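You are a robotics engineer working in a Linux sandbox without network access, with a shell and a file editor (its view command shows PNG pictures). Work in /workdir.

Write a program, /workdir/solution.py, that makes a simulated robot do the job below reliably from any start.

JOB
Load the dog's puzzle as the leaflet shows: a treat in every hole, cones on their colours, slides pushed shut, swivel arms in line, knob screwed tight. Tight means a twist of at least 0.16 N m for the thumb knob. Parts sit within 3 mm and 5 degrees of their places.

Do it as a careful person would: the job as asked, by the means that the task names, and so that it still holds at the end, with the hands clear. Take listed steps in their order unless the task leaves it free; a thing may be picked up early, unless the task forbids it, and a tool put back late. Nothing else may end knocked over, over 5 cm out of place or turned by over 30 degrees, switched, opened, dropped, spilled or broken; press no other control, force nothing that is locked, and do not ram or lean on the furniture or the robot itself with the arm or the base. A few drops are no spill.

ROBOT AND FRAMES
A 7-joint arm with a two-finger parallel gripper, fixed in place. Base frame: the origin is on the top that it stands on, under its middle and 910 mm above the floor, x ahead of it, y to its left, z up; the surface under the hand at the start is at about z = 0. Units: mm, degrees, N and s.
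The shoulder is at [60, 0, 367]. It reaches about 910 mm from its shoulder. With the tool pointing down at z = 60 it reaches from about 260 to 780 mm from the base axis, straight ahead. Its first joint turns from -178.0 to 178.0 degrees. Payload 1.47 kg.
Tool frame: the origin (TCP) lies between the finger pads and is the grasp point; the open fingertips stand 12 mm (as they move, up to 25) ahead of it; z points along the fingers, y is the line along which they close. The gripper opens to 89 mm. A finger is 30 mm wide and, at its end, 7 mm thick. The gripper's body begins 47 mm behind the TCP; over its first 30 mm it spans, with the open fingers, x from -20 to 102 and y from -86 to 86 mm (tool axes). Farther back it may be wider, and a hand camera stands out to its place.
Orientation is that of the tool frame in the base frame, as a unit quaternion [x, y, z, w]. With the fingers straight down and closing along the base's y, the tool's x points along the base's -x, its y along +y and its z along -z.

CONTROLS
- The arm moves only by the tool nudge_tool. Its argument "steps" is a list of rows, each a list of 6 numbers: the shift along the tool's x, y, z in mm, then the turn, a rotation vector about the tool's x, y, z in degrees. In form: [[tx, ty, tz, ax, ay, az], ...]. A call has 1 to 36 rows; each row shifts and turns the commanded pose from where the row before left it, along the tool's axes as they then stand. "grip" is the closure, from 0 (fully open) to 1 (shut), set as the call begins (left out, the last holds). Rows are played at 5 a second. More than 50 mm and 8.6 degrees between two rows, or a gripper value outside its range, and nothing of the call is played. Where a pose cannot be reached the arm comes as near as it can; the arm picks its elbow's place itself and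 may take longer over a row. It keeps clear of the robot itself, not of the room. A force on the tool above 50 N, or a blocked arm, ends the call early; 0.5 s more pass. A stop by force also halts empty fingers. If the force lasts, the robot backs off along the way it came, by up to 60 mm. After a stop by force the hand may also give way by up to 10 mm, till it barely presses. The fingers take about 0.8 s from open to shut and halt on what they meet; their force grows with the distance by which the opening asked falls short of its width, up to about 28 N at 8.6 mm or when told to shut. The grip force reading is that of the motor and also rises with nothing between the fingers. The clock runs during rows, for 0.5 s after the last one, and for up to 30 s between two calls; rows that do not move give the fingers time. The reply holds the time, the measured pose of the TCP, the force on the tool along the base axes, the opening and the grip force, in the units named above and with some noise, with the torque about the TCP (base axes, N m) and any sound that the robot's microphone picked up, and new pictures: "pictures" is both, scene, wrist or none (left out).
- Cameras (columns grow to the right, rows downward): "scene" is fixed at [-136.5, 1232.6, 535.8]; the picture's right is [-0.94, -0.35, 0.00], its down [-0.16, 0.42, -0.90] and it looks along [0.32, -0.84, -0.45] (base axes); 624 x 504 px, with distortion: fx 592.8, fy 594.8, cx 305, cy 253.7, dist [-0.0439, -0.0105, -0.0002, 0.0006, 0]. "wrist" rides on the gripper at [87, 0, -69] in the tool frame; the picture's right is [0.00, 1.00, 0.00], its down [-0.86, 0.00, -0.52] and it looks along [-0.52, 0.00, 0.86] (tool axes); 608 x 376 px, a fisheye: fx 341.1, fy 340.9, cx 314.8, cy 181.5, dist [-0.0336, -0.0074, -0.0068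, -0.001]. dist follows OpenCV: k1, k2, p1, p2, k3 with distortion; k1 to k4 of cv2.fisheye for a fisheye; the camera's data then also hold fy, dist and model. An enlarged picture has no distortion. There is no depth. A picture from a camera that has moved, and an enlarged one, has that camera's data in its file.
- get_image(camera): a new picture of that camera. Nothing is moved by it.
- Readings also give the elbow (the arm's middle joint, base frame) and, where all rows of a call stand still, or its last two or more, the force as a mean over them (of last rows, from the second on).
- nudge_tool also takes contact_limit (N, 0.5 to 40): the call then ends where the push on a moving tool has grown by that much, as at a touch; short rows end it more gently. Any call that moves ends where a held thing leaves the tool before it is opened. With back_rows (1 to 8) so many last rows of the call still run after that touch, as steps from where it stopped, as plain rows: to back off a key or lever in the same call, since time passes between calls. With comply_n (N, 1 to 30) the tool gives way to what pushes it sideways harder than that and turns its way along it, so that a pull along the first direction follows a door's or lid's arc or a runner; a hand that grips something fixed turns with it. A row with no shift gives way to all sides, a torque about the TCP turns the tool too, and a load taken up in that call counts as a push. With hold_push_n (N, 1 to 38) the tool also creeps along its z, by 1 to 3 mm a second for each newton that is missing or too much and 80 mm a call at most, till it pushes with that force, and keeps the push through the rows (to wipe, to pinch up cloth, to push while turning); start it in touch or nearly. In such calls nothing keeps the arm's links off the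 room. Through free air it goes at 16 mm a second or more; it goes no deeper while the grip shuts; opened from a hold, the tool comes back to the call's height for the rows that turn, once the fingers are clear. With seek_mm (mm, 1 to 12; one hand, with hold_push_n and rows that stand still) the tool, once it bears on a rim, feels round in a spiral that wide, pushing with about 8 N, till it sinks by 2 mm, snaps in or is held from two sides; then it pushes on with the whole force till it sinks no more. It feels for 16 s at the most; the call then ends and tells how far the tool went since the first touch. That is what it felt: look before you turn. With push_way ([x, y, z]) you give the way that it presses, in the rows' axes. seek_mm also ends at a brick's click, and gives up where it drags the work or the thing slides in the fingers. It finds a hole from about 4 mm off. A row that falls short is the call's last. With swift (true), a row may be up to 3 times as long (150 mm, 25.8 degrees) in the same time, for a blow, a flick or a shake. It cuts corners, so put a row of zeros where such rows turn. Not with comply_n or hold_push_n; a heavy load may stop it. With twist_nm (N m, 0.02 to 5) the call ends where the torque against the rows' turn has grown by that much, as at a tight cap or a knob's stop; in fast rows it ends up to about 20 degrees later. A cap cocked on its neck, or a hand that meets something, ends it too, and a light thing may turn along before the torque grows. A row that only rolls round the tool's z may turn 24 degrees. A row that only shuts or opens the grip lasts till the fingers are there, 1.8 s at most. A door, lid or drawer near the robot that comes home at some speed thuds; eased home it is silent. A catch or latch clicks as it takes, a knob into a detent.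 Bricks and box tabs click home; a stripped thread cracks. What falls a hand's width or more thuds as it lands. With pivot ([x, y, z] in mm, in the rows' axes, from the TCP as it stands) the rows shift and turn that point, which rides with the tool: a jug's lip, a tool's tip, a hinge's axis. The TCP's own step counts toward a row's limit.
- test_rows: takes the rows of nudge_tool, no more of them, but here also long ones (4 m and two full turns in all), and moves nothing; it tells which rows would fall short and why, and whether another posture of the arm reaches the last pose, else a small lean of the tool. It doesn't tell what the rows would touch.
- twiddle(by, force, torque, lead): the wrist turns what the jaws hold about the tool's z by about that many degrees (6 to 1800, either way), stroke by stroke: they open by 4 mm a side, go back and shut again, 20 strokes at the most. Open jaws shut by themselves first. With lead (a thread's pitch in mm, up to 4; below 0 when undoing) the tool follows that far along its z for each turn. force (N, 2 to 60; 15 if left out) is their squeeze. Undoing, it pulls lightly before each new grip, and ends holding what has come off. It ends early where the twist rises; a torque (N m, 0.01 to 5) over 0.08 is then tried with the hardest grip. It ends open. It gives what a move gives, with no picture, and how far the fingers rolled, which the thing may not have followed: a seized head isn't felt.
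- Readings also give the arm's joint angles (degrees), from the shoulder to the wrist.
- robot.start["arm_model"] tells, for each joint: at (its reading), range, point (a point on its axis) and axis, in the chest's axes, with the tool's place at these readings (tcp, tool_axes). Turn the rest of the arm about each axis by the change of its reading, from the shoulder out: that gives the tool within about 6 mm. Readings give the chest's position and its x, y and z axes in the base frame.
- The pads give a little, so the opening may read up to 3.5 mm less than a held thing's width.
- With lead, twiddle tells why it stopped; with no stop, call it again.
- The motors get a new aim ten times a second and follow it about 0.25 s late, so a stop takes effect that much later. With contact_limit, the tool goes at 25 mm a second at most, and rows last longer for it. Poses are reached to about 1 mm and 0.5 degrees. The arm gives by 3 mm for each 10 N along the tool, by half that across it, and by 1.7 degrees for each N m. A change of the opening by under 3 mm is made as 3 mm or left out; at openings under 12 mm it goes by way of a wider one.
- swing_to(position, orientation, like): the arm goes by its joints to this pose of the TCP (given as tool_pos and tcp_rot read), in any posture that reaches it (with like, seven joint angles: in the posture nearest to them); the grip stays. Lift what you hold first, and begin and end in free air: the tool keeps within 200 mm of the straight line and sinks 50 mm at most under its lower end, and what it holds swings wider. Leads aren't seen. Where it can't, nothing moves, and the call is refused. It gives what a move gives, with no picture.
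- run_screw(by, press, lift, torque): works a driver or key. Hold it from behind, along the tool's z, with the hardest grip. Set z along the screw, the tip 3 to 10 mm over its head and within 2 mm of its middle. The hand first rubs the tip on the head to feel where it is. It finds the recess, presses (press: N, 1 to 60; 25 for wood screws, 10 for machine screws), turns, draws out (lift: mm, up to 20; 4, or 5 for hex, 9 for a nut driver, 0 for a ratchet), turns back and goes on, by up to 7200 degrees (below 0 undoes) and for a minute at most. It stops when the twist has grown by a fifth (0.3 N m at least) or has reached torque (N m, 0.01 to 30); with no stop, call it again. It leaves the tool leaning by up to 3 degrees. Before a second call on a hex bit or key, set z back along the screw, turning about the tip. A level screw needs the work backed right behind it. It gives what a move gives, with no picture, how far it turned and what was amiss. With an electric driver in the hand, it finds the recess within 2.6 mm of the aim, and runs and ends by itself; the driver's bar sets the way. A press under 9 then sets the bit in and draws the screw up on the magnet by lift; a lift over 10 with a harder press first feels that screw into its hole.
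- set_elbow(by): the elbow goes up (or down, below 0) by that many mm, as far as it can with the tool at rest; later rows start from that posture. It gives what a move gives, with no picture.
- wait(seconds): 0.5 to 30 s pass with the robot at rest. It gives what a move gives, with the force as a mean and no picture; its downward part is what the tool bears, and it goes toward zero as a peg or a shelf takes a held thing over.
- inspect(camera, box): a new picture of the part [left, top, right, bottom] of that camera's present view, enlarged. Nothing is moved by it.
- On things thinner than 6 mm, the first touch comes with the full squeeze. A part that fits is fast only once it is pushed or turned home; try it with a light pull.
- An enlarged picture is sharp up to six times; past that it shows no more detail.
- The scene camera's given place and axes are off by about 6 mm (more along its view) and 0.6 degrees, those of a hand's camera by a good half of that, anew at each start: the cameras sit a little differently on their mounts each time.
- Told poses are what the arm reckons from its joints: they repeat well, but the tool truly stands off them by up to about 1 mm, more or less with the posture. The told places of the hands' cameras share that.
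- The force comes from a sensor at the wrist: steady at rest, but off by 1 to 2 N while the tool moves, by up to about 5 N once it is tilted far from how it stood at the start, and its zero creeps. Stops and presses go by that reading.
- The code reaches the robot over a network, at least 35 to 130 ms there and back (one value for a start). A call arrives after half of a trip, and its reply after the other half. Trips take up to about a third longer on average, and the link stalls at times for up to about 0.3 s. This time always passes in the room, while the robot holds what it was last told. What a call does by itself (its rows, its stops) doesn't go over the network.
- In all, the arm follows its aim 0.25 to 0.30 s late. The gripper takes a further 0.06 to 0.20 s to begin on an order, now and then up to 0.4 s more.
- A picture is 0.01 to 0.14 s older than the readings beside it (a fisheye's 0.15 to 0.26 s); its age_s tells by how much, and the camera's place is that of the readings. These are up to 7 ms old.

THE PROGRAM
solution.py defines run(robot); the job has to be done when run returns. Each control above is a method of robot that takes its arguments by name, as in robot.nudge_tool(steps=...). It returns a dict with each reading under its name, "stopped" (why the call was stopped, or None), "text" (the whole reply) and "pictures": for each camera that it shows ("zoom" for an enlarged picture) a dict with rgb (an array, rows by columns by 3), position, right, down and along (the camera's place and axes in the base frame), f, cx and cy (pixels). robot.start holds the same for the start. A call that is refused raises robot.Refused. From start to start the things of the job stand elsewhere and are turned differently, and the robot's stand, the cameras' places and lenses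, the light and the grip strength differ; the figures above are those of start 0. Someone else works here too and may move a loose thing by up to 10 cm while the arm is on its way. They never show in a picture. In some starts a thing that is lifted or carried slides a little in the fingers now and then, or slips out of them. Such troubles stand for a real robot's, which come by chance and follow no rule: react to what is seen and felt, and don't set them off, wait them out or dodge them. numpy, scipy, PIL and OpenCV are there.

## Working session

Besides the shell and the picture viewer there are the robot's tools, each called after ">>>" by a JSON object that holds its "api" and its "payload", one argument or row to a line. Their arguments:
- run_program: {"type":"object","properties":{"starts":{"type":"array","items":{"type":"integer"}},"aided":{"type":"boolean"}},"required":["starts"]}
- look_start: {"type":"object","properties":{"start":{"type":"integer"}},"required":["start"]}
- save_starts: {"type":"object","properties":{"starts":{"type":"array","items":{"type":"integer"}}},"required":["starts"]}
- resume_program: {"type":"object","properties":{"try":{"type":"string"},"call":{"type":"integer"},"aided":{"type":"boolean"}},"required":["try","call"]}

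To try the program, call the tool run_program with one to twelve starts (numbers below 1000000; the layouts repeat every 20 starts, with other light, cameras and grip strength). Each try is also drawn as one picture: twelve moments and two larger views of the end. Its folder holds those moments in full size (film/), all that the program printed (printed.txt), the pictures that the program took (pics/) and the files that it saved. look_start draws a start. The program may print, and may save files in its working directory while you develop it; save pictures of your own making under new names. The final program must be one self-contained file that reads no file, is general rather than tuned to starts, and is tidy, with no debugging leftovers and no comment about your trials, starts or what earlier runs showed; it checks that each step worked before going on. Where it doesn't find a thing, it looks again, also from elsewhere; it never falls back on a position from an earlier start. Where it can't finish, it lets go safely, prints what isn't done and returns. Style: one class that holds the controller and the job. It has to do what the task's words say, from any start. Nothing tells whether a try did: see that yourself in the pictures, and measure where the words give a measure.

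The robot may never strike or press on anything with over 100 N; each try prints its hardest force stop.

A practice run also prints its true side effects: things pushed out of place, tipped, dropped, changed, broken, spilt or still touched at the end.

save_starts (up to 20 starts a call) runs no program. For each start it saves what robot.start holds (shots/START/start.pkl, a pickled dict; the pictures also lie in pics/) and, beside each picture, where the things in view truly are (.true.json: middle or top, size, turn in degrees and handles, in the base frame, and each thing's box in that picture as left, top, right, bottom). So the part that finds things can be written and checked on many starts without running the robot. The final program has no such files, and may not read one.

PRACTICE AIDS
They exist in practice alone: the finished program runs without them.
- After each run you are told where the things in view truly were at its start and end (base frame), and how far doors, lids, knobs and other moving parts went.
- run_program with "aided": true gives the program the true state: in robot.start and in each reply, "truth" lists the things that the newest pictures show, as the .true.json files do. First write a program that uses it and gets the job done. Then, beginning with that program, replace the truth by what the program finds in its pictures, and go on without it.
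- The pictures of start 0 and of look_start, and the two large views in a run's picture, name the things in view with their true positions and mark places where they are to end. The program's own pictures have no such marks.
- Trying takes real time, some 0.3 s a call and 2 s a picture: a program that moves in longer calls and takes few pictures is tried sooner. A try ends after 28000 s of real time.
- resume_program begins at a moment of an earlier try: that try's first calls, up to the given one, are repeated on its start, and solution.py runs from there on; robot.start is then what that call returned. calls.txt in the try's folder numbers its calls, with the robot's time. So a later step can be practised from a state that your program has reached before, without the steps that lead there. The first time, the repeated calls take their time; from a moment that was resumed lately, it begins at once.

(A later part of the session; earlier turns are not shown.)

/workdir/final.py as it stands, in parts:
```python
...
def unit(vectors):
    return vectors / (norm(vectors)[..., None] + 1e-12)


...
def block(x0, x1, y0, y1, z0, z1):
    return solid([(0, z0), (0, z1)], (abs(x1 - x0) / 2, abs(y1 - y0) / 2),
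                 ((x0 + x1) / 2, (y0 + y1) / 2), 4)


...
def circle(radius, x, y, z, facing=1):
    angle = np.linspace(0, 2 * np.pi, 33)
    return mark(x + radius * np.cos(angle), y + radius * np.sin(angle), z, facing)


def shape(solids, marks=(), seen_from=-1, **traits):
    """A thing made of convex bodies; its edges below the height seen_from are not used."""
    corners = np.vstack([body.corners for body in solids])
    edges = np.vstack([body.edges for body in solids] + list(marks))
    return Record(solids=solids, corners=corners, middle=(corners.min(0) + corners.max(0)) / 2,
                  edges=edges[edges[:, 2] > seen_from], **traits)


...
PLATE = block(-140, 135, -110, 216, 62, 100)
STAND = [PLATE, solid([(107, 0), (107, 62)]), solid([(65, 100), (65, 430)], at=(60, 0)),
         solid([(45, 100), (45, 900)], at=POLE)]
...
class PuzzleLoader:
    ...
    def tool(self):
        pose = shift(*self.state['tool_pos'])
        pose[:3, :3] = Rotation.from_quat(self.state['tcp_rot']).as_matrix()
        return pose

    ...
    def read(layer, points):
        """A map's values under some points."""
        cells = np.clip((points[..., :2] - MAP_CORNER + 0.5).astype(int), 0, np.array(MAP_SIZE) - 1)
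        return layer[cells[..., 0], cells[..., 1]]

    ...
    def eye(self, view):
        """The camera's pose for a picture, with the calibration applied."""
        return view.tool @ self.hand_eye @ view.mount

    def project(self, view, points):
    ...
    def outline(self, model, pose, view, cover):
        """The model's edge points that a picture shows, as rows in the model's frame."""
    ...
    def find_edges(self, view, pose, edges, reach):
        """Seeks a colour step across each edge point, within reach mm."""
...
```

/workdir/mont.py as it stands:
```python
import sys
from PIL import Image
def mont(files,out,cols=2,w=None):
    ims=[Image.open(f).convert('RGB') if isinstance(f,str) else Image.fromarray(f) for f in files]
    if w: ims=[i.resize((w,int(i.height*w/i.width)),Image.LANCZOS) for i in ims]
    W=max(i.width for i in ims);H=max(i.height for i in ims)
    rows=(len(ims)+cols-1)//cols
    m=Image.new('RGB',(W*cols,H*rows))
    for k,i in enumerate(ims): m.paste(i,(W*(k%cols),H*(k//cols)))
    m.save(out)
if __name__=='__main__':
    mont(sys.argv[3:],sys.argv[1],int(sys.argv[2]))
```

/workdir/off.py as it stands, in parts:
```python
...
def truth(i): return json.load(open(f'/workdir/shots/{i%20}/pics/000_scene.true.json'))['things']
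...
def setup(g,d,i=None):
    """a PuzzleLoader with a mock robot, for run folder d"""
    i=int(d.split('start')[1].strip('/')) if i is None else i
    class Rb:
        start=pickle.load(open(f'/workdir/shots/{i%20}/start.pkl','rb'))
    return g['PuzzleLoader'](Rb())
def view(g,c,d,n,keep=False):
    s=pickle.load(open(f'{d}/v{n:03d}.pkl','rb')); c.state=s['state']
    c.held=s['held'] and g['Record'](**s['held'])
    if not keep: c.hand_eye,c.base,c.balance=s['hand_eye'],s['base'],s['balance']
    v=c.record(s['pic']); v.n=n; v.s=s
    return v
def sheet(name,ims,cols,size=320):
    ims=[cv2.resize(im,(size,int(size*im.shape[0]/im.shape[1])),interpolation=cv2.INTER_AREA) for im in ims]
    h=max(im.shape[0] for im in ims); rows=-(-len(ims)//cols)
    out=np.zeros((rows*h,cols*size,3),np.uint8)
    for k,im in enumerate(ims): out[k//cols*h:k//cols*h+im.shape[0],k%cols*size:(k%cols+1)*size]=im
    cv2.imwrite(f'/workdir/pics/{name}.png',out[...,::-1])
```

```bash
cd /workdir; cat src/f_job.py; cat dbg.py src/dbg.py 2>/dev/null
```

```text
    # ---------------------------------------------------------------- checking

    def holding(self):
        """Whether the fingers press on something as wide as the part that they should hold."""
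        if self.held is None or self.state['grasp_force'] < 0.8:
            return False
        model = PARTS[self.held.kind]
        return 0.7 - model.squeeze < self.state['gripper_width'] - model.width < 2.5

    def see_held(self):
        """Measures where the part sits in the fingers."""
        if not self.holding():
            return False
        model = PARTS[self.held.kind]
        view = self.close_up(carry(self.tool() @ self.held.offset, model.corners), 10)
        tool, view.hand = view.tool, view.hand[:-len(model.solids)]
        pads = shift(z=self.fingertip(model.width) - 6)
        best, offset = 0.0, self.held.offset
        for angle, slip in ((0, 0), (0, 6), (12, 0), (-12, 0), (28, 3), (-28, 3), (0, -6), (0, 12)):
            start = shift(z=slip) @ pads @ turn(Y, angle) @ np.linalg.inv(pads) @ offset
            pose, score = self.fit(model, tool @ start, [view], (4, 3, 2, 1.2, 0.8, 0.5),
                                   slack=(4, 1, 4, 1, 8, 1), axes=tool[:3, :3])
            if score > max(best, FAIR_FIT):
                best, self.held.offset = score, np.linalg.inv(tool) @ pose
            if best > GOOD_FIT:
                break
        return best > 0

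    def seated_bodies(self, without=None):
        return [(self.base @ seat.pose, body) for seat in self.seated if seat is not without
                for body in PARTS[seat.kind].solids]

    def see_base(self):
        """Measures the base's pose from where the hand is; False if it isn't where it was."""
        self.lens.tool = self.tool()
        points = carry(self.base, BASE.edges[:, :3])
        eye = self.eye(self.lens)
        ahead = unit(points - eye[:3, 3]) @ eye[:3, 2]
        view = self.close_up(points[ahead >= min(0.78, np.quantile(ahead, 0.7))], 5)
        level = shift(*self.base[:3, 3]) @ turn(Z, heading(self.base[:, 0]))
        pose, score = self.fit(BASE, level, [view], (6, 4, 3, 2, 1.2, 0.8),
                               slack=(5, 5, 2, 0.05, 0.05, 3), cover=self.seated_bodies())
        if score > FAIR_FIT:
            self.base = pose
        return score > FAIR_FIT

    def find_base(self):
        """Finds the base anew from high above."""
        bearing = heading(self.base[:3, 3] - self.shoulder)
        views = self.sweep((bearing + side, 400, 8) for side in (-20, 0, 20))
        rough = self.spot_base(views) if views else None
        if rough is not None:
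            cover = [(rough @ np.linalg.inv(self.base) @ pose, body)
                     for pose, body in self.seated_bodies()]
            pose, score = self.fit(BASE, rough, views, (10, 8, 5, 3, 2, 1.5),
                                   slack=(30, 30, 0.5, 0.05, 0.05, 10), cover=cover)
            if score > 0.8 * FAIR_FIT:
                self.base = pose
                self.redraw()

    def see_seat(self, seat):
        """How far a part is off its seat (shift and turn), or None if it isn't seen there."""
        model, pose = PARTS[seat.kind], self.base @ seat.pose
        sunk = -1 if seat.rim == POST_TOP else min(seat.rim - seat.pose[2, 3], model.side[1]) - 1.5
        shown = Record(**{**vars(model), 'edges': model.edges[model.edges[:, 2] > sunk]})
        cover = [(self.base, body) for body in BASE.solids[1:]]
        if seat.kind != 'treat':            # the models have no cups to look into
            cover += self.seated_bodies(seat)
        view = self.close_up(carry(pose, model.corners), 10)
        starts = [pose] + [pose @ turn(Z, angle) @ shift(x=3) for angle in range(0, 360, 60)
                           if model.round]
        starts += [pose @ turn(Z, angle) for angle in (5, -5, 10, -10, 16, -16) if model.span]
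        best, off = FAIR_FIT, None
        for start in starts:
            found, score = self.fit(shown, start, [view], (4, 3, 2, 1.2, 0.8, 0.6),
                                    slack=(4, 4, 2, 2, 2, 6), cover=cover)
            if score > best:
                best, off = score, gap(pose, found) * [1, 1, 1, 1, 1, not model.round]
            if best > GOOD_FIT:
                break
        return off

    def misfit(self, seat):
        """How far a part is off its seat, where 1 is just right and infinity not seen at all.

        In doubt it looks from two other sides as well.
        """
        probe, views, least = Record(kind=seat.kind, pose=self.base @ seat.pose), [], np.inf
        for look in range(3):
            if look and not any(self.travel(pose) for pose in self.viewpoints(probe, views)):
                break
            views.append(Record(tool=self.tool(), mount=self.lens.mount))
            self.see_base()
            off = self.see_seat(seat)
            if off is not None:
                play = 5.5 if seat.kind == 'treat' else 2.5
                least = min(least, max(norm(off[:2]) / play, abs(off[2]) / 2.5, norm(off[3:]) / 3.5))
            if least < 1:
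                break
        return least

    # ---------------------------------------------------------------- handling parts

    def approach(self, goal):
        """Takes the hand to a pose near its work, and notes the pose if it can't be had."""
        way = gap(self.aim, goal)
        near = norm(way[:2]) < 12 and norm(way[3:]) < 12
        arrived = self.feel(goal, force=8) if near else self.travel(goal)
        if not arrived and (self.held is None or self.holding()):
            self.balked.append(goal)
        return arrived

    def lower(self, goal, press=0.0):
        """Feels down to a tool pose, and by press mm beyond; whether it got there."""
        if self.aim[2, 3] - goal[2, 3] < 20 or self.feel(shift(z=12) @ goal, 4, 5):
            self.feel(shift(z=-press) @ goal, 2, 4)
        return self.tool()[2, 3] - goal[2, 3] < 2.5

    def seat_down(self, seat, entry, seek):
        """Lowers the held part into its seat; once it has entered, it may rub on the way.

        With seek, a part that lands on the rim is led round in a small spiral till it drops in.
        """
        goal, press = self.carrying(entry), {'treat': 0, 'knob': 4}.get(seat.kind, 1)
        for _ in range(4):
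            goal[:2, 3] = self.aim[:2, 3]
            if self.lower(goal, press):
                return self.holding()
            outside = (self.tool() @ self.held.offset)[2, 3] > seat.rim - 4
            if not self.holding() or (outside and not seek):
                break
            if outside:
                self.state = self.robot.nudge_tool(steps=[[0.0] * 6] * 5, hold_push_n=5, seek_mm=2,
                                                   push_way=(-self.aim[2, :3]).tolist())
                self.aim, seek = self.tool(), False
                self.rise(2)
        return False

    def pick(self, part, plan):
        """Grasps a part as planned and lifts it."""
        model, hold = PARTS[part.kind], plan.spin @ plan.hold
        tips = carry(part.pose @ hold, self.hand_points(model.width)[0])
        hover = shift(z=carry(part.pose, model.corners)[:, 2].max() - tips[:, 2].min() + 22)
        self.open_to(model.width + PLAY)
        if not self.approach(hover @ part.pose @ hold):
            return False
        view = self.close_up(carry(part.pose, model.corners), 12)
        pose, score = self.fit(model, part.pose, [view], (4, 3, 2, 1.2, 0.8, 0.6),
                               slack=(4, 4, 0.5, 0.1, 0.1, 0.1 if model.round else 3),
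                               cover=self.neighbours(part))
        if score < FAIR_FIT:
            return False
        if not (self.approach(hover @ pose @ hold) and self.lower(pose @ hold)):
            self.balked.append(pose @ hold)
            self.line(hover @ pose @ hold, 15)
            return False
        self.open_to(model.width - model.squeeze)
        self.held = Record(kind=part.kind, offset=np.linalg.inv(plan.hold))
        if not self.holding():
            self.let_go()
            return False
        plan_view = carry(pose, model.corners)[:, :2]
        beyond = plan_view - np.clip(plan_view, PLATE.corners.min(0)[:2], PLATE.corners.max(0)[:2])
        if norm(beyond).min() < 5:          # the stand's plate overhangs it
            self.feel(shift(*20 * unit(beyond.sum(0)), 4) @ self.aim, force=8)
        if not self.feel(shift(z=10) @ self.aim, force=10) and self.holding():
            self.let_go()
            return False
        self.loose = [other for other in self.loose if other is not part]
        self.redraw()
        self.rise(35)
        return True

    def let_go(self):
        self.open_to(PARTS[self.held.kind].width + PLAY - 1)
        self.held = None
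        self.rise(45)

    def carrying(self, pose, height=None):
        """The tool pose that puts the held part in a pose, or over it with its foot at a height."""
        if height is not None:
            foot = carry(pose, PARTS[self.held.kind].corners)[:, 2].min()
            pose = shift(z=max(height - foot, 3)) @ pose
        return pose @ np.linalg.inv(self.held.offset)

    def line_up(self, seat, route):
        """Brings the held part over its seat, measuring both; returns the exact route, or None."""
        low = self.carrying(route[0], seat.rim + 18)
        stops = [low]
        if norm(gap(self.aim, low)[:3]) > 40:
            joints = self.inverse(low[None])[0][0]
            stops[:0] = [pose for pose, _ in self.above(low, joints, low[2, 3] + POST_TOP - seat.rim)]
        for stop in stops:
            if not self.approach(stop):
                return None
            if not self.see_base():
                self.find_base()
                return None
        self.redraw()
        if not self.see_held():
            return None
        route = self.best_put(self.target(seat))
        if route is None or norm(gap(self.aim, self.carrying(route[0]))[3:]) > 6:
            return None
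        return route

    def place(self, seat):
        """Brings the held part home and lets go of it; False if it was lost or is still held."""
        offsets = [(0, 0), (0, 0), (0, 0.8), (0, -0.8), (0.9, 0), (-0.9, 0), (0, 0), (0, 0)]
        for _ in range(len(offsets) + 3):
            if not (offsets and self.holding()):
                break
            route = self.best_put(self.target(seat))
            if route is None:
                break
            route = self.line_up(seat, route)
            if route is None:
                continue
            entry = shift(*self.base[:3, :2] @ offsets.pop(0)) @ route[0]
            over = self.carrying(entry, seat.rim + 3)
            if self.approach(over):
                self.trim(over)
                if self.seat_down(seat, entry, seek=len(offsets) < 2 and seat.kind != 'treat'):
                    if seat.kind == 'slide':
                        self.push_shut(route)
                    elif seat.kind == 'knob':
                        return self.tighten()
                    self.let_go()
                    return True
            self.line(self.carrying(entry, seat.rim + 18), 8)
        return False

    def push_shut(self, route):
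        """Pushes a slide along its channel by its knob, the fingers loose round it."""
        way = (route[-1] - route[0])[:3, 3] * [1, 1, 0]
        self.open_to(PARTS['slide'].width + 5)
        slack = 2.5 / abs(unit(way) @ self.aim[:3, 1])
        end = shift(*way + (slack + 1.5) * unit(way) + Z) @ self.aim
        if any(self.feel(shift(*-8 * unit(way)) @ end, 5, 8) for _ in range(2)):
            self.feel(end, 1, 4)
        self.feel(shift(*-slack * unit(way)) @ self.aim, 2)

    def tighten(self):
        """Screws the knob down till it takes the twist; whether it did, at the thread's end."""
        for angle in (360, 720, 720, 720, 720, 720):
            self.state = self.robot.twiddle(by=angle, force=20, torque=KNOB_TWIST, lead=KNOB_LEAD)
            self.aim = self.tool()
            if 'torque asked' in (self.state['stopped'] or ''):
                break
        tight = 'torque asked' in (self.state['stopped'] or '')
        self.held = None
        self.rise(45)
        return tight

    def set_aside(self):
        """Sets the held part down on a free spot; it is then a loose part again."""
        kind = self.held.kind
        for attempt in range(5):
            self.see_held()
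            if not self.holding():
                break
            route = self.best_put(self.spare_target(PARTS[kind], self.aim @ self.held.offset))
            if route is None:
                break
            goal = self.carrying(route[0])
            if not self.approach(shift(z=40) @ goal):
                continue
            self.see_held()
            if attempt < 2 and norm(gap(goal, self.carrying(route[0]))[3:]) > 6:
                continue
            goal[:3, 3] += (route[0] - goal @ self.held.offset)[:3, 3]
            self.lower(goal, 1.5 if kind == 'treat' else 6)
            if self.tool()[2, 3] - goal[2, 3] < 10 and self.holding():
                self.loose.append(Record(kind=kind, pose=route[0], merit=2.0, misses=0))
                self.let_go()
                self.redraw()
                return True
            self.balked.append(goal)
            self.rise(40)
        return False

    def abandon(self):
        """Lowers the held part as it is, till it touches something, and lets go of it there."""
        corners = carry(self.aim @ self.held.offset, PARTS[self.held.kind].corners)
        self.feel(shift(z=self.depth(0, corners) - 3) @ self.aim)
        self.let_go()

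    # ---------------------------------------------------------------- the job

    def look_round(self, offset):
        """Surveys the counter anew and lists the loose parts."""
        self.open_to(FULL_OPENING)
        views = self.survey(offset)
        if self.base is None and not self.calibrate(views):
            self.base = None
            return False
        self.loose = [part for part in self.loose if part.merit > CREDIBLE]
        self.chart(views)
        self.take_stock(views)
        return True

    def fetch(self, kind):
        """A loose part of that kind, measured closely, or None."""
        for offset in (None, 20, 10):
            if offset is not None:
                self.look_round(offset)
            for _ in range(3):
                parts = [part for part in self.likeliest(kind) if part.merit > 0.6]
                if not parts:
                    break
                part = self.study(max(parts, key=lambda part: part.merit - part.misses))
                if part is not None:
                    return part
        return None

    def fill(self, seat):
        """Fills one seat, beginning anew after each mishap; returns the part's misfit."""
        for attempt in range(9):
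            part = self.fetch(seat.kind)
            if part is None:
                break
            plan = self.plan(part, seat)
            if plan is None or not self.pick(part, plan):
                part.misses += 0.5
                continue
            if plan.direct and self.place(seat):
                misfit = self.misfit(seat)
                movable = seat.kind not in ('treat', 'slide', 'knob') and attempt < 4
                if misfit < (1 if movable else np.inf):
                    return misfit
                self.loose.append(Record(kind=seat.kind, pose=self.base @ seat.pose, merit=2.0, misses=0))
            elif self.holding():
                if self.set_aside():
                    continue
                if self.holding():
                    self.abandon()
            self.held = None
            self.look_round(0)
        return np.inf

    def align(self, seat):
        """Turns a swivel arm or the lid into line by pinching its end."""
        model = PARTS[seat.kind]
        grips = (self.base @ seat.pose @ self.spins(model) @ shift(36, 0, model.side[1] - 9) @ FLIP
                 @ shift(z=-self.fingertip(model.width)))
        grip = grips[self.arm_strain(grips).argmin()]
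        self.open_to(FULL_OPENING)
        above = shift(z=POST_TOP + 30 - seat.pose[2, 3]) @ grip
        if self.approach(above):
            self.trim(above)
            if self.lower(grip):
                self.open_to(model.width - 1)
                self.open_to(model.width + 2 * PLAY)
            self.line(above, 15)

    def withdraw(self):
        """Sets down what the hand holds and takes the hand clear."""
        if self.holding() and not self.set_aside() and self.holding():
            self.abandon()
        self.sweep([(heading(self.aim[:3, 3] - self.shoulder), 440, 12)])

    def load(self):
        seats, misfits = list(leaflet()), {}
        try:
            self.line(shift(z=420 - self.aim[2, 3]) @ self.aim)
            if any(self.look_round(offset) for offset in (0, 20)):
                for seat in seats:
                    misfits[seat.name] = self.fill(seat)
                    if misfits[seat.name] == np.inf:
                        break
                    self.seated.append(seat)
                    self.redraw()
            for seat in self.seated:
                if PARTS[seat.kind].span and self.held is None:
                    misfits[seat.name] = self.misfit(seat)
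                    if misfits[seat.name] > 1:
                        self.align(seat)
                        misfits[seat.name] = self.misfit(seat)
        except self.robot.Refused as refusal:
            print('The robot refused a move:', refusal)
        self.withdraw()
        undone = [seat.name for seat in seats if misfits.get(seat.name, np.inf) > 1]
        print('Not done: ' + ', '.join(undone) if undone else 'The puzzle is loaded.')


def run(robot):
    PuzzleLoader(robot).load()


# ---- development only
import pickle, time, functools, traceback
np.set_printoptions(precision=1, suppress=True, linewidth=250)
LOG = open('log.txt', 'w'); DEPTH = [0]; VIEWS = []
def brief(v):
    if isinstance(v, np.ndarray):
        if v.shape == (4, 4): return f'<{v[:3,3]} y{heading(v[:,0]):.1f} t{min(tilt(v),180-tilt(v)) if tilt(v)>135 else tilt(v):.1f}>'
        return str(v) if v.size < 13 else f'arr{v.shape}'
    if isinstance(v, Record):
        if hasattr(v, 'rgb'): return f'v{v.n}'
        if hasattr(v, 'name'): return v.name
        if hasattr(v, 'corners'): return getattr(v, 'colour', 'body')
        return '{' + ' '.join(f'{k}={brief(x)}' for k, x in vars(v).items() if k in ('kind', 'pose', 'offset', 'cost', 'direct', 'merit', 'hold')) + '}'
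    if isinstance(v, (list, tuple)): return '[' + ','.join(brief(x) for x in v[:8]) + ']'
    if isinstance(v, (float, np.floating)): return f'{v:.2f}'
    return str(v)[:60]
def log(*a): print('  ' * DEPTH[0], *a, file=LOG, flush=True, sep='')
def traced(name, head=False):
    f = getattr(PuzzleLoader, name, None)
    if f is None: return
    @functools.wraps(f)
    def g(self, *a, **k):
        t = time.process_time()
        args = ' '.join([brief(x) for x in a] + [f'{n}={brief(x)}' for n, x in k.items() if n not in ('cover', 'axes', 'slack')])
        if head: log(f'>{name} {args} @{self.state["t"]} #{CALLS[0]}'); DEPTH[0] += 1
        try: r = f(self, *a, **k)
        finally: DEPTH[0] -= head
        log(f'<{name} ' if head else f'{name} {args} ', '-> ', brief(r), f' ({time.process_time()-t:.1f})')
        return r
    setattr(PuzzleLoader, name, g)
CALLS = [0]
class Spy:
    def __init__(s, r): s.r = r; s.start = r.start; s.Refused = r.Refused
    def __getattr__(s, n):
        def g(**k):
            try: r = getattr(s.r, n)(**k)
            except s.r.Refused as e: log(f'!! {n} refused {np.array(k.get("position",0))} {np.array(k.get("like",0))} {str(e)[:200]}'); raise
            CALLS[0] += 1
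            extra = [l for l in r['text'].split('\n') if any(w in l for w in ('sound', 'heard', 'microphone', 'thud', 'click'))]
            if r.get('stopped') or extra or 'grip' in k or n == 'twiddle':
                log(f'. #{CALLS[0]} {n} g={k.get("grip",-1):.2f} {r.get("tool_pos")} F{r.get("ft_force")} w{r.get("gripper_width")} {r.get("grasp_force")}N {(r.get("stopped") or "")[:110]} {extra or ""} {r.get("fingers rolled","")}')
            return r
        return g
_record = PuzzleLoader.record
def record(self, picture):
    v = _record(self, picture); v.n = len(VIEWS)
    VIEWS.append(None)
    pickle.dump(dict(pic=picture, state={k: self.state[k] for k in ('tool_pos', 'tcp_rot', 'gripper_width', 'joint angles')}, held=self.held and dict(kind=self.held.kind, offset=self.held.offset), hand_eye=self.hand_eye, base=self.base, balance=self.balance, call=CALLS[0],
                     loose=[dict(kind=p.kind, pose=p.pose) for p in self.loose], seated=[getattr(s, 'name', '') for s in self.seated]), open(f'v{v.n:03d}.pkl', 'wb'))
    return v
PuzzleLoader.record = record
for n in 'look_round calibrate study fill pick place set_aside find_base tighten align misfit line_up'.split(): traced(n, True)
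for n in 'measure plan see_base see_held see_seat lower push_shut best_put'.split(): traced(n)
_fit = PuzzleLoader.fit
def fit(self, model, pose, views, *a, **k):
    r = _fit(self, model, pose, views, *a, **k)
    import sys
    who = sys._getframe(1).f_code.co_name
    if who not in ('recognise', 'measure', 'lies_there'): log(f'fit {who} {brief(views)} {r[1]:.2f} d{gap(pose, r[0])}')
    return r
PuzzleLoader.fit = fit
_travel = PuzzleLoader.travel
def travel(self, goal):
    r = _travel(self, goal)
    if not r: log('travel failed ', brief(goal))
    return r
PuzzleLoader.travel = travel
_plan = PuzzleLoader.plan
def plan(self, part, seat):
    pickle.dump(dict(room=self.elbow_room[::2,::2].astype(np.float16), ground=self.ground.astype(np.uint8), top=self.tabletop, loose=[vars(p) for p in self.loose], i=[p is part for p in self.loose].index(True), base=self.base, seat=seat.name, balked=self.balked), gzip.open(f'p{CALLS[0]:04d}.pkl', 'wb'))
    return _plan(self, part, seat)
PuzzleLoader.plan = plan
import gzip

_follow = PuzzleLoader.follow
def follow(self, leg):
    t = self.state['t']; r = _follow(self, leg)
    STAT['straight' if leg.straight else 'glide' if leg.tight.any() else 'swing'] += self.state['t'] - t
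    if not r or leg.cost > 150 or (leg.tight.any() and not leg.straight): log(f'leg {"straight" if leg.straight else "curved"} tight {leg.tight.sum()}/{len(leg.tight)} cost {leg.cost:.0f} {self.state["t"]-t:.0f}s -> {r} {brief(leg.poses[-1])}')
    return r
PuzzleLoader.follow = follow
STAT = dict(straight=0, glide=0, swing=0)
```

```bash
cd /workdir; cat t23.py; echo ------; cat t24.py; echo -----; cat x_t.py; echo ----; cat x_res.py; echo; cat show.py; cat t14.py
```

```text
from off import *
import re,collections
exec(open('final.py').read());G=globals()
D=pickle.load(open('runs/018_start1/self.pkl','rb'));c=setup(G,'start1')
C=collections.Counter((d['side'],re.sub(r'[\d.]+ (mm|degrees)','#',d['text'])[:150]) for d in D)
if __name__=='__main__':
    for k,v in C.most_common(14): print(v,k)
B=[]
for d in D:
    m=re.match(r"would fall short: row 2 \(row 2: the arm would meet the robot's body; short by ([\d.]+) mm and ([\d.]+) deg",d['text'])
    if m and float(m[2])<.5:
        n=unit((d['a']-d['b'])[:3,3]);d['stop']=shift(*n*float(m[1]))@d['b'];d['short']=float(m[1]);B.append(d)
def boxd(p,body):
    lo,hi=body.corners.min(0),body.corners.max(0);q=np.maximum(lo-p,p-hi)
    return norm(np.maximum(q,0))+np.minimum(q.max(-1),0)
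if __name__=='__main__':
    print(len(B))
    for d in B[:200:4]:
        parts=c.fingers(d['opening'])+PALM
        ds=np.array([boxd(carry(d['stop'],c.lattice([b],4)),PLATE).min() for b in parts]);p=d['stop']
        print(d['side'],d['opening'],p[:3,3].round(),'lean %.0f'%(180-tilt(p)),'short',d['short'],'min %.1f'%ds.min(),'body',ds.argmin(),'tcp %.0f'%boxd(p[:3,3],PLATE))
------
from t23 import *
def info(p,opening,J=None):
    parts=c.fingers(opening)+PALM
    P=[carry(p,c.lattice([b],3)) for b in parts]
    ds=np.array([boxd(q,PLATE).min() for q in P]);A=np.vstack(P)
    col=np.where(A[:,2]<420,norm(A[:,:2]-(60,0)),999).min();pole=norm(A[:,:2]-POLE).min()
    j,ok=c.inverse(p[None]);j=j[0] if J is None else J
    return ds.min(),ds.argmin(),col,pole,j,ok[0]
p=shift(137.3,-131.4,128.6);p[:3,:3]=Rotation.from_quat([0.846,-0.504,-0.15,-0.087]).as_matrix()
print(info(p,21.2))
R=[info(d['stop'],d['opening']) for d in B];m=np.array([r[0] for r in R])
print(np.quantile(m,[.05,.25,.5,.75,.9,.95]))
for b in range(14):
    k=[r[0] for r in R if r[1]==b]
    if k: print(b,len(k),np.quantile(k,[0,.5,.9]))
for d,r in zip(B,R):
    if r[0]>9: print(d['side'],d['opening'],d['stop'][:3,3].round(),'lean %.0f'%(180-tilt(d['stop'])),'short',d['short'],'plate %.0f b%d col %.0f pole %.0f'%r[:4],r[4].round(),r[5])
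-----


def run(robot):
    import re
    c = PuzzleLoader(robot); rng = np.random.default_rng(0); D = []; t0 = time.time()
    for side, home, normal in (('left', (20, 420, 260), Y), ('front', (380, 40, 300), X), ('right', (60, -380, 260), -Y)):
        c.travel(shift(*home) @ turn(Z, heading(np.array(home) - c.shoulder)) @ FLIP)
        for opening in (30, 88.7):
            c.open_to(opening)
            for _ in range(130 if side == 'left' else 50):
                lean = rng.choice([0, 0, 10, 20, 30, 40, 55]); az = heading(normal) + rng.uniform(-90, 90); yaw = rng.uniform(-180, 180)
                R = turn(Z, az) @ turn(Y, lean) @ turn(Z, yaw) @ FLIP
                along = rng.uniform(-30, 110) if side != 'front' else rng.uniform(-110, 210)
                edge = {'left': (along, 216), 'front': (135, along), 'right': (along, -110)}[side]
                a = shift(*edge, rng.uniform(15, 150)) @ shift(*170 * normal) @ R
                b = shift(*-200 * normal) @ a
                rows = [gap(np.eye(4), np.linalg.inv(p) @ q).tolist() for p, q in ((c.aim, a), (a, b))]
                r = robot.test_rows(steps=rows)
                D.append(dict(side=side, opening=opening, a=a, b=b, text=r['text']))
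    pickle.dump(D, open('self.pkl', 'wb')); print(len(D), time.time() - t0)
----


def resumed(robot):
    r = Spy(robot); r.start = dict(robot.wait(seconds=0.5))
    r.start.update(pictures=robot.get_image(camera='wrist')['pictures'], arm_model={'at': [-23.97, 5.52, -2.6, 120.29, 0.34, 54.19, 153.3], 'range': [[-175.0, 175.0], [-116.0, 118.0], [-175.0, 175.0], [-3.0, 181.0], [-175.0, 175.0], [-95.0, 178.0], [-175.0, 175.0]], 'point': [[60.0, 0.0, 0.0], [60.0, 0.0, 0.0], [85.7, -11.4, 291.7], [132.5, -34.8, 286.6], [421.2, -179.9, 149.1], [421.2, -179.9, 149.1], [489.1, -214.0, 52.2]], 'axis': [[0.0, 0.0, 1.0], [0.4063, 0.9137, 0.0], [0.0879, -0.0391, 0.9954], [0.4471, 0.8945, -0.0044], [0.7243, -0.3649, -0.5849], [0.4502, 0.8929, 0.0004], [0.0004, 0.0003, -1.0]], 'slides': [False, False, False, False, False, False, False], 'tcp': [489.2, -214.0, -97.6], 'tool_axes': [[-1.0, 0.0009, -0.0004], [0.0009, 1.0, 0.0003], [0.0004, 0.0003, -1.0]]})
    r.start['chest position'], r.start['chest axes'] = [0.1, 0.0, 367.0], [[1.0, -0.0002, 0.0], [0.0002, 1.0, 0.0], [0.0, 0.0, 1.0]]
    return PuzzleLoader(r)

"""show.py RUN n[:h|:b|:l|:s<seat idx>] ... : views with overlays (h held refit, b base, l loose parts)"""
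from off import *
import sys
exec(open('final.py').read());G=globals()
d=sorted(glob.glob(f'runs/{sys.argv[1]}*'),key=len)[0];c=setup(G,d);ims=[]
for a in sys.argv[2:]:
    n,_,what=a.partition(':');v=view(G,c,d,int(n));im=(255*(v.rgb/255.)**.7).astype(np.uint8)
    if im.shape[0]<im.shape[1]: im=np.vstack([im,np.zeros((im.shape[1]-im.shape[0],)+im.shape[1:],np.uint8)])
    if 'h' in what:
        m=PARTS[c.held.kind];v.hand=v.hand[:8];p0=v.tool@c.held.offset;draw(c,v,m,p0,im=im,col=(255,0,0))
        p,s=c.fit(m,p0,[v],(4,3,2,1.2,.8,.5),slack=(4,1,4,1,8,1),axes=v.tool[:3,:3]);draw(c,v,m,p,im=im);print(n,round(s,2),gap(c.held.offset,np.linalg.inv(v.tool)@p))
    if 'b' in what: draw(c,v,BASE,c.base,im=im)
    if 'l' in what:
        for p in v.s['loose']:
            if (p['pose'][:3,3]-c.eye(v)[:3,3])@c.eye(v)[:3,2]>0: draw(c,v,PARTS[p['kind']],p['pose'],im=im)
    if what[:1]=='s': s=list(leaflet())[int(what[1:])];draw(c,v,PARTS[s.kind],c.base@s.pose,im=im)
    cv2.putText(im,n,(5,25),0,.8,(255,255,0),2);ims.append(im)
cols=min(len(ims),3 if len(ims)<7 else 4);sheet('a',ims,cols,min(608,1500//cols))
from off import *
import gzip,sys
exec(open('final.py').read());G=globals()
def restore(d,call):
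    c=setup(G,d);f=[x for x in sorted(glob.glob(d+'/p*.pkl')) if int(x[-8:-4])<=call][-1];P=pickle.load(gzip.open(f))
    c.elbow_room=P['room'].astype(np.float32).repeat(2,0).repeat(2,1);c.ground=P['ground'].astype(np.float32);c.tabletop=P['top'];c.base=P['base'];c.loose=[Record(**p) for p in P['loose']];c.balked=P['balked']
    S=list(leaflet());k=[s.name for s in S].index(P['seat']);c.seated=S[:k];c.in_view=np.ones((690,900),bool);c.in_the_open=c.elbow_room[::2,::2]>0;c.redraw()
    return c,c.loose[P['i']],S[k]
if __name__=='__main__':
    d='runs/013_start9';c,_,_=restore(d,293);v=view(G,c,d,83)
    print([(p.kind,p.pose[:2,3].round(),round(p.merit,2)) for p in c.loose if p.kind in('slide','lid','arm')])
    c.take_stock([v]);print([(p.kind,p.pose[:2,3].round(),round(p.merit,2)) for p in c.loose if p.kind in('slide','lid','arm')])
    im=None
    for p in c.loose: im=draw(c,v,PARTS[p.kind],p.pose,k=2,im=im)
    cv2.imwrite('pics/a.png',im[...,::-1])
```

View /workdir/start0/pics/000_scene.png

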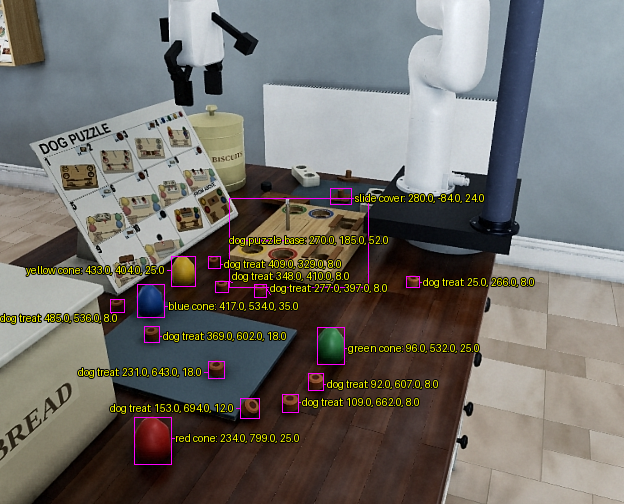

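```bash
cd /workdir; cat off.py | head -60; grep -n "right slide" runs/015_start8/log.txt | head -5; ls runs/015_start8 | head -3; sed -n '/>fill treat under the right slide/,+40p' runs/015_start8/log.txt | cut -c1-200
```

```text
import numpy as np,pickle,glob,json,cv2,time
from mont import mont
np.set_printoptions(precision=2,suppress=True,linewidth=200)
def survey(i): return pickle.load(open(glob.glob(f'/workdir/runs/00[56]_start{i}/shots.pkl')[0],'rb'))
def truth(i): return json.load(open(f'/workdir/shots/{i%20}/pics/000_scene.true.json'))['things']
def load(c,S):
    from scipy.spatial.transform import Rotation
    V=[]
    for s in S:
        c.state={'tool_pos':s['tool'][0],'tcp_rot':Rotation.from_matrix(s['tool'][1]).as_quat(),'gripper_width':s['w']};V.append(c.record(s))
    return V
def draw(c,v,model,pose,cover=(),k=1,col=(0,255,0),im=None):
    if im is None: im=cv2.resize((255*(v.rgb/255.)**.6).astype(np.uint8),None,fx=k,fy=k,interpolation=cv2.INTER_CUBIC)
    e=c.outline(model,pose,v,cover)
    for u in (c.project(v,e[:,:3]@pose[:3,:3].T+pose[:3,3])+.5)*k-.5: cv2.circle(im,(int(u[0]*8),int(u[1]*8)),8,col,-1,cv2.LINE_AA,3)
    return im
def setup(g,d,i=None):
    """a PuzzleLoader with a mock robot, for run folder d"""
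    i=int(d.split('start')[1].strip('/')) if i is None else i
    class Rb:
        start=pickle.load(open(f'/workdir/shots/{i%20}/start.pkl','rb'))
    return g['PuzzleLoader'](Rb())
def view(g,c,d,n,keep=False):
    s=pickle.load(open(f'{d}/v{n:03d}.pkl','rb')); c.state=s['state']
    c.held=s['held'] and g['Record'](**s['held'])
    if not keep: c.hand_eye,c.base,c.balance=s['hand_eye'],s['base'],s['balance']
    v=c.record(s['pic']); v.n=n; v.s=s
    return v
def sheet(name,ims,cols,size=320):
    ims=[cv2.resize(im,(size,int(size*im.shape[0]/im.shape[1])),interpolation=cv2.INTER_AREA) for im in ims]
    h=max(im.shape[0] for im in ims); rows=-(-len(ims)//cols)
    out=np.zeros((rows*h,cols*size,3),np.uint8)
    for k,im in enumerate(ims): out[k//cols*h:k//cols*h+im.shape[0],k%cols*size:(k%cols+1)*size]=im
    cv2.imwrite(f'/workdir/pics/{name}.png',out[...,::-1])
206:>fill treat under the right slide @471.9 #293
211:  plan {kind=treat pose=<[644.2 264.4  -0. ] y3.7 t0.0> merit=2.00} treat under the right slide -> {cost=74.59 hold=<[ 8.6  0.  31.6] y0.0 t20.0> direct=True} (0.7)
218:  >place treat under the right slide @502.3 #312
220:    >line_up treat under the right slide arr(1, 4, 4) @502.3 #312
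225:    >line_up treat under the right slide arr(1, 4, 4) @528.2 #320
calls.txt
film
film.png
>fill treat under the right slide @471.9 #293
  >study {kind=treat pose=<[644.2 265.4   0.2] y-0.1 t0.5> merit=1.94} @471.9 #293
    leg curved tight 13/19 cost 20 8s -> True <[637.6 302.3 153.2] y100.0 t10.0>
    measure {kind=treat pose=<[644.2 265.4   0.2] y-0.1 t0.5> merit=1.94} [v69,v71] -> 0.94 (0.2)
  <study -> {kind=treat pose=<[644.2 264.4  -0. ] y3.7 t0.0> merit=2.00} (4.3)
  plan {kind=treat pose=<[644.2 264.4  -0. ] y3.7 t0.0> merit=2.00} treat under the right slide -> {cost=74.59 hold=<[ 8.6  0.  31.6] y0.0 t20.0> direct=True} (0.7)
  >pick {kind=treat pose=<[644.2 264.4  -0. ] y3.7 t0.0> merit=2.00} {cost=74.59 hold=<[ 8.6  0.  31.6] y0.0 t20.0> direct=True} @485.1 #302
    . #303 nudge_tool g=0.66 [637.1, 302.1, 153.0] F[0.3, -0.4, -0.3] w29.2 0.0N   
    fit pick [v72] 0.93 d[ 0.3  0.1  0.2 -0.  -0.  -0. ]
    lower <[641.7 272.6  31.8] y108.7 t20.0> -> True (0.0)
    . #310 nudge_tool g=0.78 [641.3, 272.4, 32.4] F[0.2, -0.6, -0.7] w21.2 3.9N   
  <pick -> True (0.1)
  >place treat under the right slide @502.3 #312
    best_put {cost=0} -> arr(1, 4, 4) (0.0)
    >line_up treat under the right slide arr(1, 4, 4) @502.3 #312
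      fit see_base [v73] 0.92 d[ 0.3  0.7  0.3  0.  -0.   0. ]
      see_base  -> True (0.1)
    <line_up -> None (0.4)
    best_put {cost=0} -> arr(1, 4, 4) (0.0)
    >line_up treat under the right slide arr(1, 4, 4) @528.2 #320
      fit see_base [v74] 0.93 d[-0.1 -0.1 -0.   0.   0.  -0. ]
      see_base  -> True (0.1)
    <line_up -> None (0.1)
    best_put {cost=0} -> arr(1, 4, 4) (0.0)
    >line_up treat under the right slide arr(1, 4, 4) @533.2 #324
      fit see_base [v75] 0.92 d[-0.  -0.  -0.1  0.   0.  -0. ]
      see_base  -> True (0.1)
    <line_up -> None (0.1)
    best_put {cost=0} -> arr(1, 4, 4) (0.0)
    >line_up treat under the right slide arr(1, 4, 4) @538.3 #328
      fit see_base [v76] 0.93 d[ 0.2 -0.   0.2  0.   0.   0. ]
      see_base  -> True (0.1)
    <line_up -> None (0.1)
    best_put {cost=0} -> arr(1, 4, 4) (0.0)
    >line_up treat under the right slide arr(1, 4, 4) @543.3 #332
      fit see_base [v77] 0.92 d[-0.1  0.1 -0.2  0.   0.   0. ]
      see_base  -> True (0.1)
    <line_up -> None (0.1)
    best_put {cost=0} -> arr(1, 4, 4) (0.0)
    >line_up treat under the right slide arr(1, 4, 4) @548.3 #336
      fit see_base [v78] 0.92 d[-0.2 -0.2  0.1  0.   0.  -0. ]
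```

```bash
cd /workdir; cat > t25.py <<'E'
from off import *
import sys
exec(open('final.py').read());G=globals()
d=glob.glob(f'runs/{sys.argv[1]}')[0];c=setup(G,d);ims=[]
P=shape([PLATE])
if len(sys.argv)==2:
  for n in range(24):
    v=view(G,c,d,n);print(n,v.tool[:3,3].round(),v.fisheye is not None)
else:
  for n in sys.argv[2:]:
    v=view(G,c,d,int(n));k=1.3;im=cv2.resize((255*(v.rgb/255.)**.5).astype(np.uint8),None,fx=k,fy=k)
    e=PLATE.edges;e=e[unit(e[:,:3]-c.eye(v)[:3,3])@c.eye(v)[:3,2]>.3]
    for u in (c.project(v,e[:,:3])+.5)*k-.5: cv2.circle(im,(int(u[0]*8),int(u[1]*8)),6,(0,255,0),-1,cv2.LINE_AA,3)
    ims.append(im)
  sheet('a',ims,2,790)
E
python t25.py 015_start8
```

```text
0 [ 489. -214.  269.] True
1 [-223. -337.  420.] True
2 [  60. -440.  420.] True
3 [ 342. -337.  420.] True
4 [492. -77. 420.] True
5 [442. 218. 420.] True
6 [211. 412. 420.] True
7 [-90. 414. 419.] True
8 [406. 413. 420.] True
9 [592.  94. 420.] True
10 [ 245. -507.  420.] True
11 [ 302. -160.  200.] True
12 [ 302. -160.  200.] True
13 [ 301. -160.  200.] True
14 [ 302. -160.  200.] True
15 [ 191. -148.  264.] True
16 [ 323. -176.  244.] True
17 [246. -64. 264.] True
18 [372.  44. 159.] True
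19 [372.  44. 159.] False
20 [366.  82. 154.] True
21 [366.  82. 154.] False
22 [377.  46.  67.] False
23 [ 164. -196.  153.] False
```

```bash
cd /workdir; python t25.py 015_start8 2 11 12 13 14 15
```

```text
(no output)
```

View /workdir/pics/a.png

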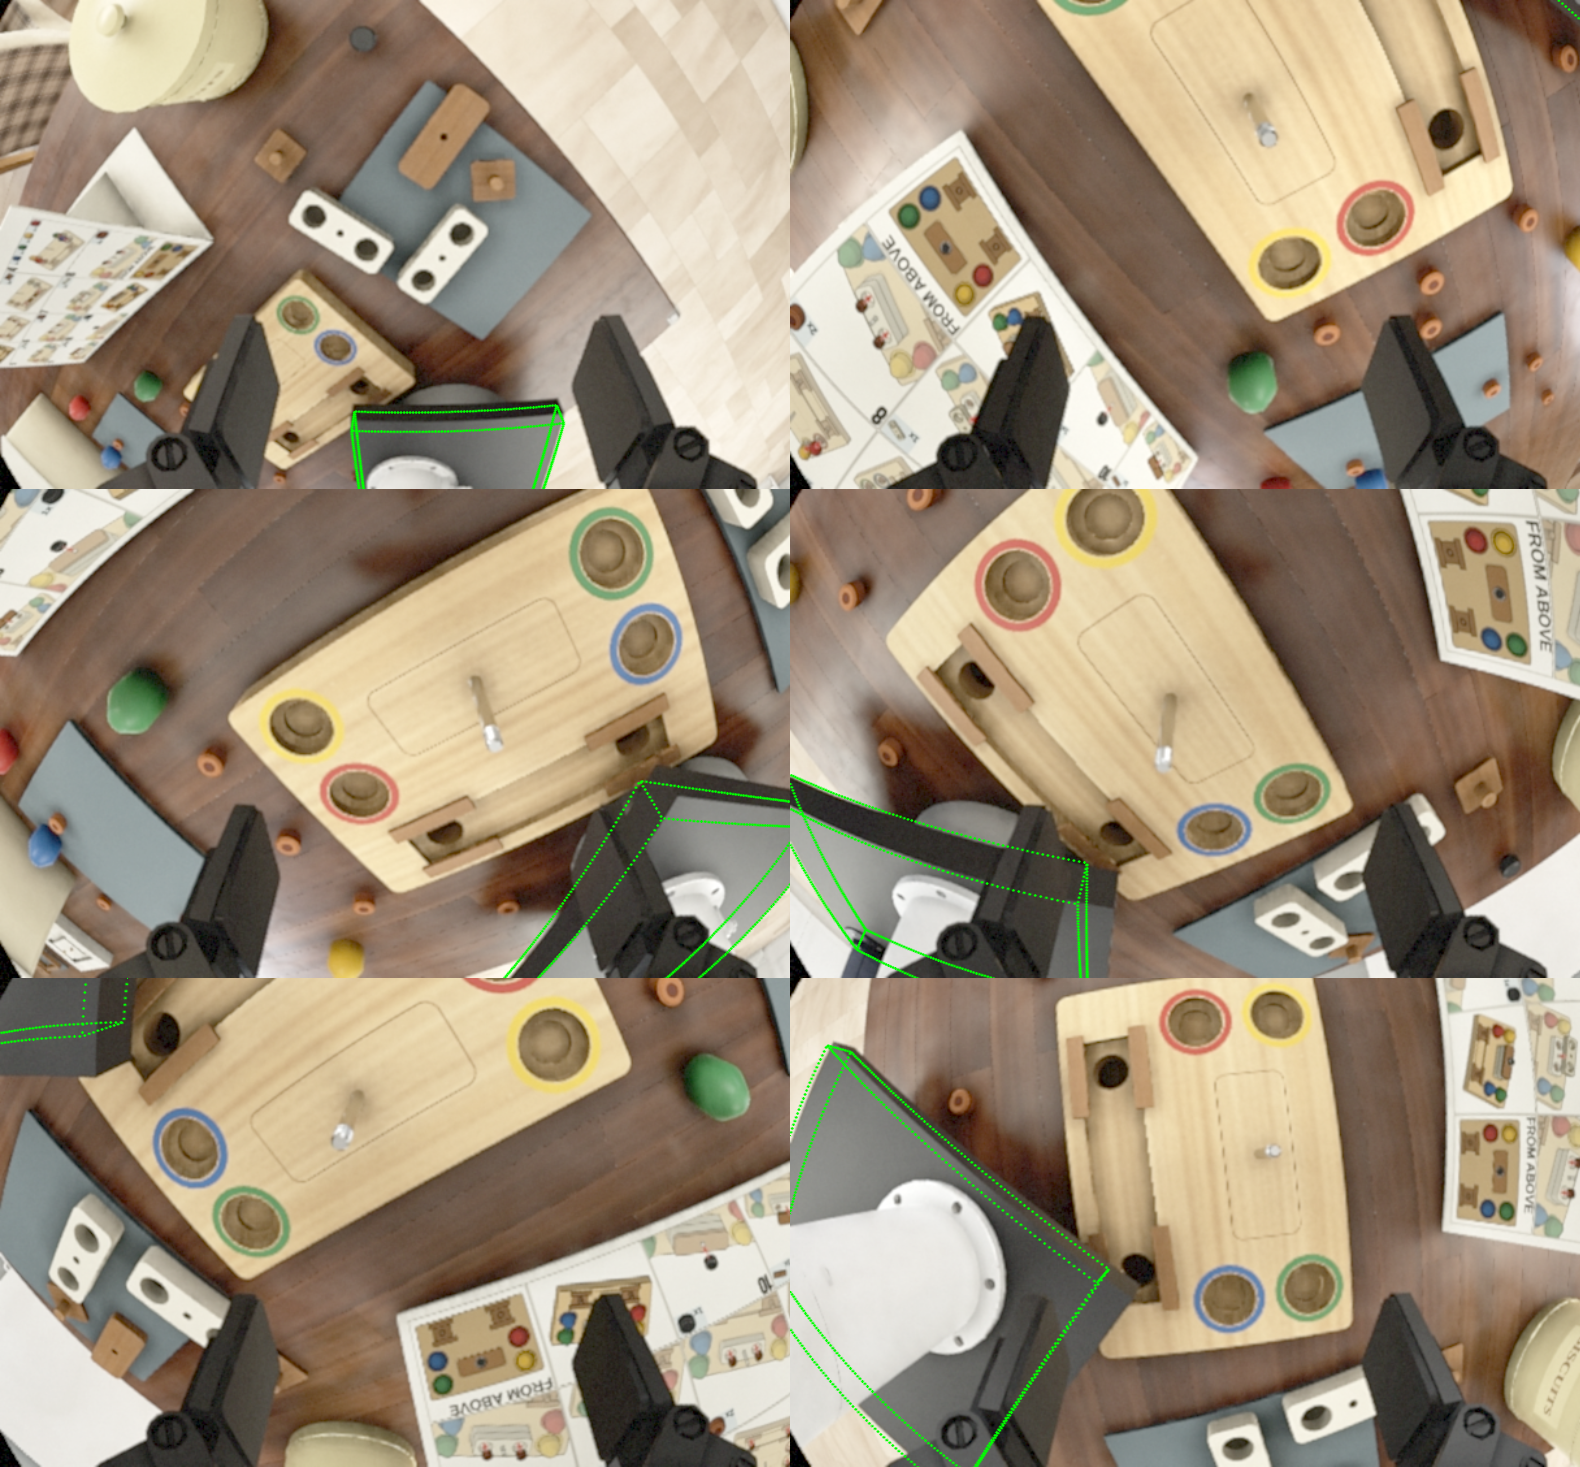

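```bash
cd /workdir; cat > t26.py <<'E'
from off import *
import sys
exec(open('final.py').read());G=globals()
for run in ['015_start8','015_start9','015_start5','015_start11']:
  d='runs/'+run;c=setup(G,d);view(G,c,d,22)
  V=[view(G,c,d,n,True) for n in range(1,18)];V=[v for v in V if v.fisheye is not None]
  p=np.array([-140,135,-127,216,62,100.])
  for reach in (6,5,4,3,2,2,1.5,1.5):
    G['PLATE']=block(0,1,0,1,-50,-49);m=shape([block(*p)]);A=[];b=[];w=[]
    for v in V:
      e=c.outline(m,np.eye(4),v,[(np.eye(4),s) for s in STAND[2:]])
      if len(e)<6: continue
      h=c.find_edges(v,np.eye(4),e,reach)
      on=np.abs(e[:,[0,0,1,1,2,2]]-p)<.01
      A.append(on*h.across[:,[0,0,1,1,2,2]]);b.append(h.offset);w.append(h.trust*h.length/h.pixel**2)
    A,b,w=map(np.concatenate,(A,b,w));x=np.zeros(6)
    for k in (3,2,1,.7):
      W=w/(1+((b-A@x)/(k*reach/3))**2)**2;x=np.linalg.solve((A.T*W)@A+np.eye(6)*.1,(A.T*W)@b)
    p=p+x
  print(run,p,np.diag((A.T*W)@A).round())
E
python t26.py; python - <<'E'
import sys; sys.path.insert(0,'/workdir')
from off import *
for i in range(20):
    t=[x for x in truth(i) if 'base' in x['name']]
    print(i,{k:v for k,v in t[0].items() if k not in('box','name')} if t else None)
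E
```

```text
015_start8 [-134.52  138.86 -129.74  216.28   68.42  101.73] [ 61. 589. 455. 101. 213. 340.]
015_start9 [-144.09  137.31 -130.02  216.77   68.51  102.18] [ 37. 679.  91. 194. 252. 462.]
015_start5 [-138.05  138.   -130.27  214.1    68.95  102.47] [ 21. 488.  51. 255. 183. 290.]
015_start11 [-135.74  137.86 -129.96  215.66   68.27  101.7 ] [ 31. 734. 152. 252. 309. 610.]
0 {'centre': [270.0, 185.0, 52.0], 'size': [300.0, 210.0, 104.0], 'yaw': -90.0, 'tilt': 0, 'foot_top_z': [0.0, 105.0]}
1 {'centre': [284.0, 131.0, 52.0], 'size': [300.0, 210.0, 104.0], 'yaw': -86.0, 'tilt': 0, 'foot_top_z': [0.0, 105.0]}
2 {'centre': [246.0, 91.0, 52.0], 'size': [300.0, 210.0, 104.0], 'yaw': -94.0, 'tilt': 0, 'foot_top_z': [0.0, 105.0]}
3 {'centre': [220.0, 235.0, 52.0], 'size': [300.0, 210.0, 104.0], 'yaw': -90.0, 'tilt': 0, 'foot_top_z': [0.0, 105.0]}
4 {'centre': [261.0, -136.0, 52.0], 'size': [300.0, 210.0, 104.0], 'yaw': -138.0, 'tilt': 0, 'foot_top_z': [0.0, 105.0]}
5 {'centre': [270.0, 185.0, 52.0], 'size': [300.0, 210.0, 104.0], 'yaw': -90.0, 'tilt': 0, 'foot_top_z': [0.0, 105.0]}
6 {'centre': [313.0, 128.0, 52.0], 'size': [300.0, 210.0, 104.0], 'yaw': -89.0, 'tilt': 0, 'foot_top_z': [0.0, 105.0]}
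7 {'centre': [278.0, 145.0, 52.0], 'size': [300.0, 210.0, 104.0], 'yaw': -80.0, 'tilt': 0, 'foot_top_z': [0.0, 105.0]}
8 {'centre': [236.0, -116.0, 52.0], 'size': [300.0, 210.0, 104.0], 'yaw': -136.0, 'tilt': 0, 'foot_top_z': [0.0, 105.0]}
9 {'centre': [266.0, 98.0, 52.0], 'size': [300.0, 210.0, 104.0], 'yaw': -87.0, 'tilt': 0, 'foot_top_z': [0.0, 105.0]}
10 {'centre': [254.0, 220.0, 52.0], 'size': [300.0, 210.0, 104.0], 'yaw': -91.0, 'tilt': 0, 'foot_top_z': [0.0, 105.0]}
11 {'centre': [260.0, 79.0, 52.0], 'size': [300.0, 210.0, 104.0], 'yaw': -92.0, 'tilt': 0, 'foot_top_z': [0.0, 105.0]}
12 {'centre': [312.0, -42.0, 52.0], 'size': [300.0, 210.0, 104.0], 'yaw': -140.0, 'tilt': 0, 'foot_top_z': [0.0, 105.0]}
13 {'centre': [275.0, 102.0, 52.0], 'size': [300.0, 210.0, 104.0], 'yaw': -87.0, 'tilt': 0, 'foot_top_z': [0.0, 105.0]}
14 {'centre': [292.0, 180.0, 52.0], 'size': [300.0, 210.0, 104.0], 'yaw': -88.0, 'tilt': 0, 'foot_top_z': [0.0, 105.0]}
15 {'centre': [264.0, -8.0, 52.0], 'size': [300.0, 210.0, 104.0], 'yaw': -90.0, 'tilt': 0, 'foot_top_z': [0.0, 105.0]}
16 {'centre': [256.0, 133.0, 52.0], 'size': [300.0, 210.0, 104.0], 'yaw': -93.0, 'tilt': 0, 'foot_top_z': [0.0, 105.0]}
17 {'centre': [261.0, 110.0, 52.0], 'size': [300.0, 210.0, 104.0], 'yaw': -77.0, 'tilt': 0, 'foot_top_z': [0.0, 105.0]}
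18 {'centre': [245.0, 19.0, 52.0], 'size': [300.0, 210.0, 104.0], 'yaw': -92.0, 'tilt': 0, 'foot_top_z': [0.0, 105.0]}
19 {'centre': [252.0, 91.0, 52.0], 'size': [300.0, 210.0, 104.0], 'yaw': -85.0, 'tilt': 0, 'foot_top_z': [0.0, 105.0]}
```

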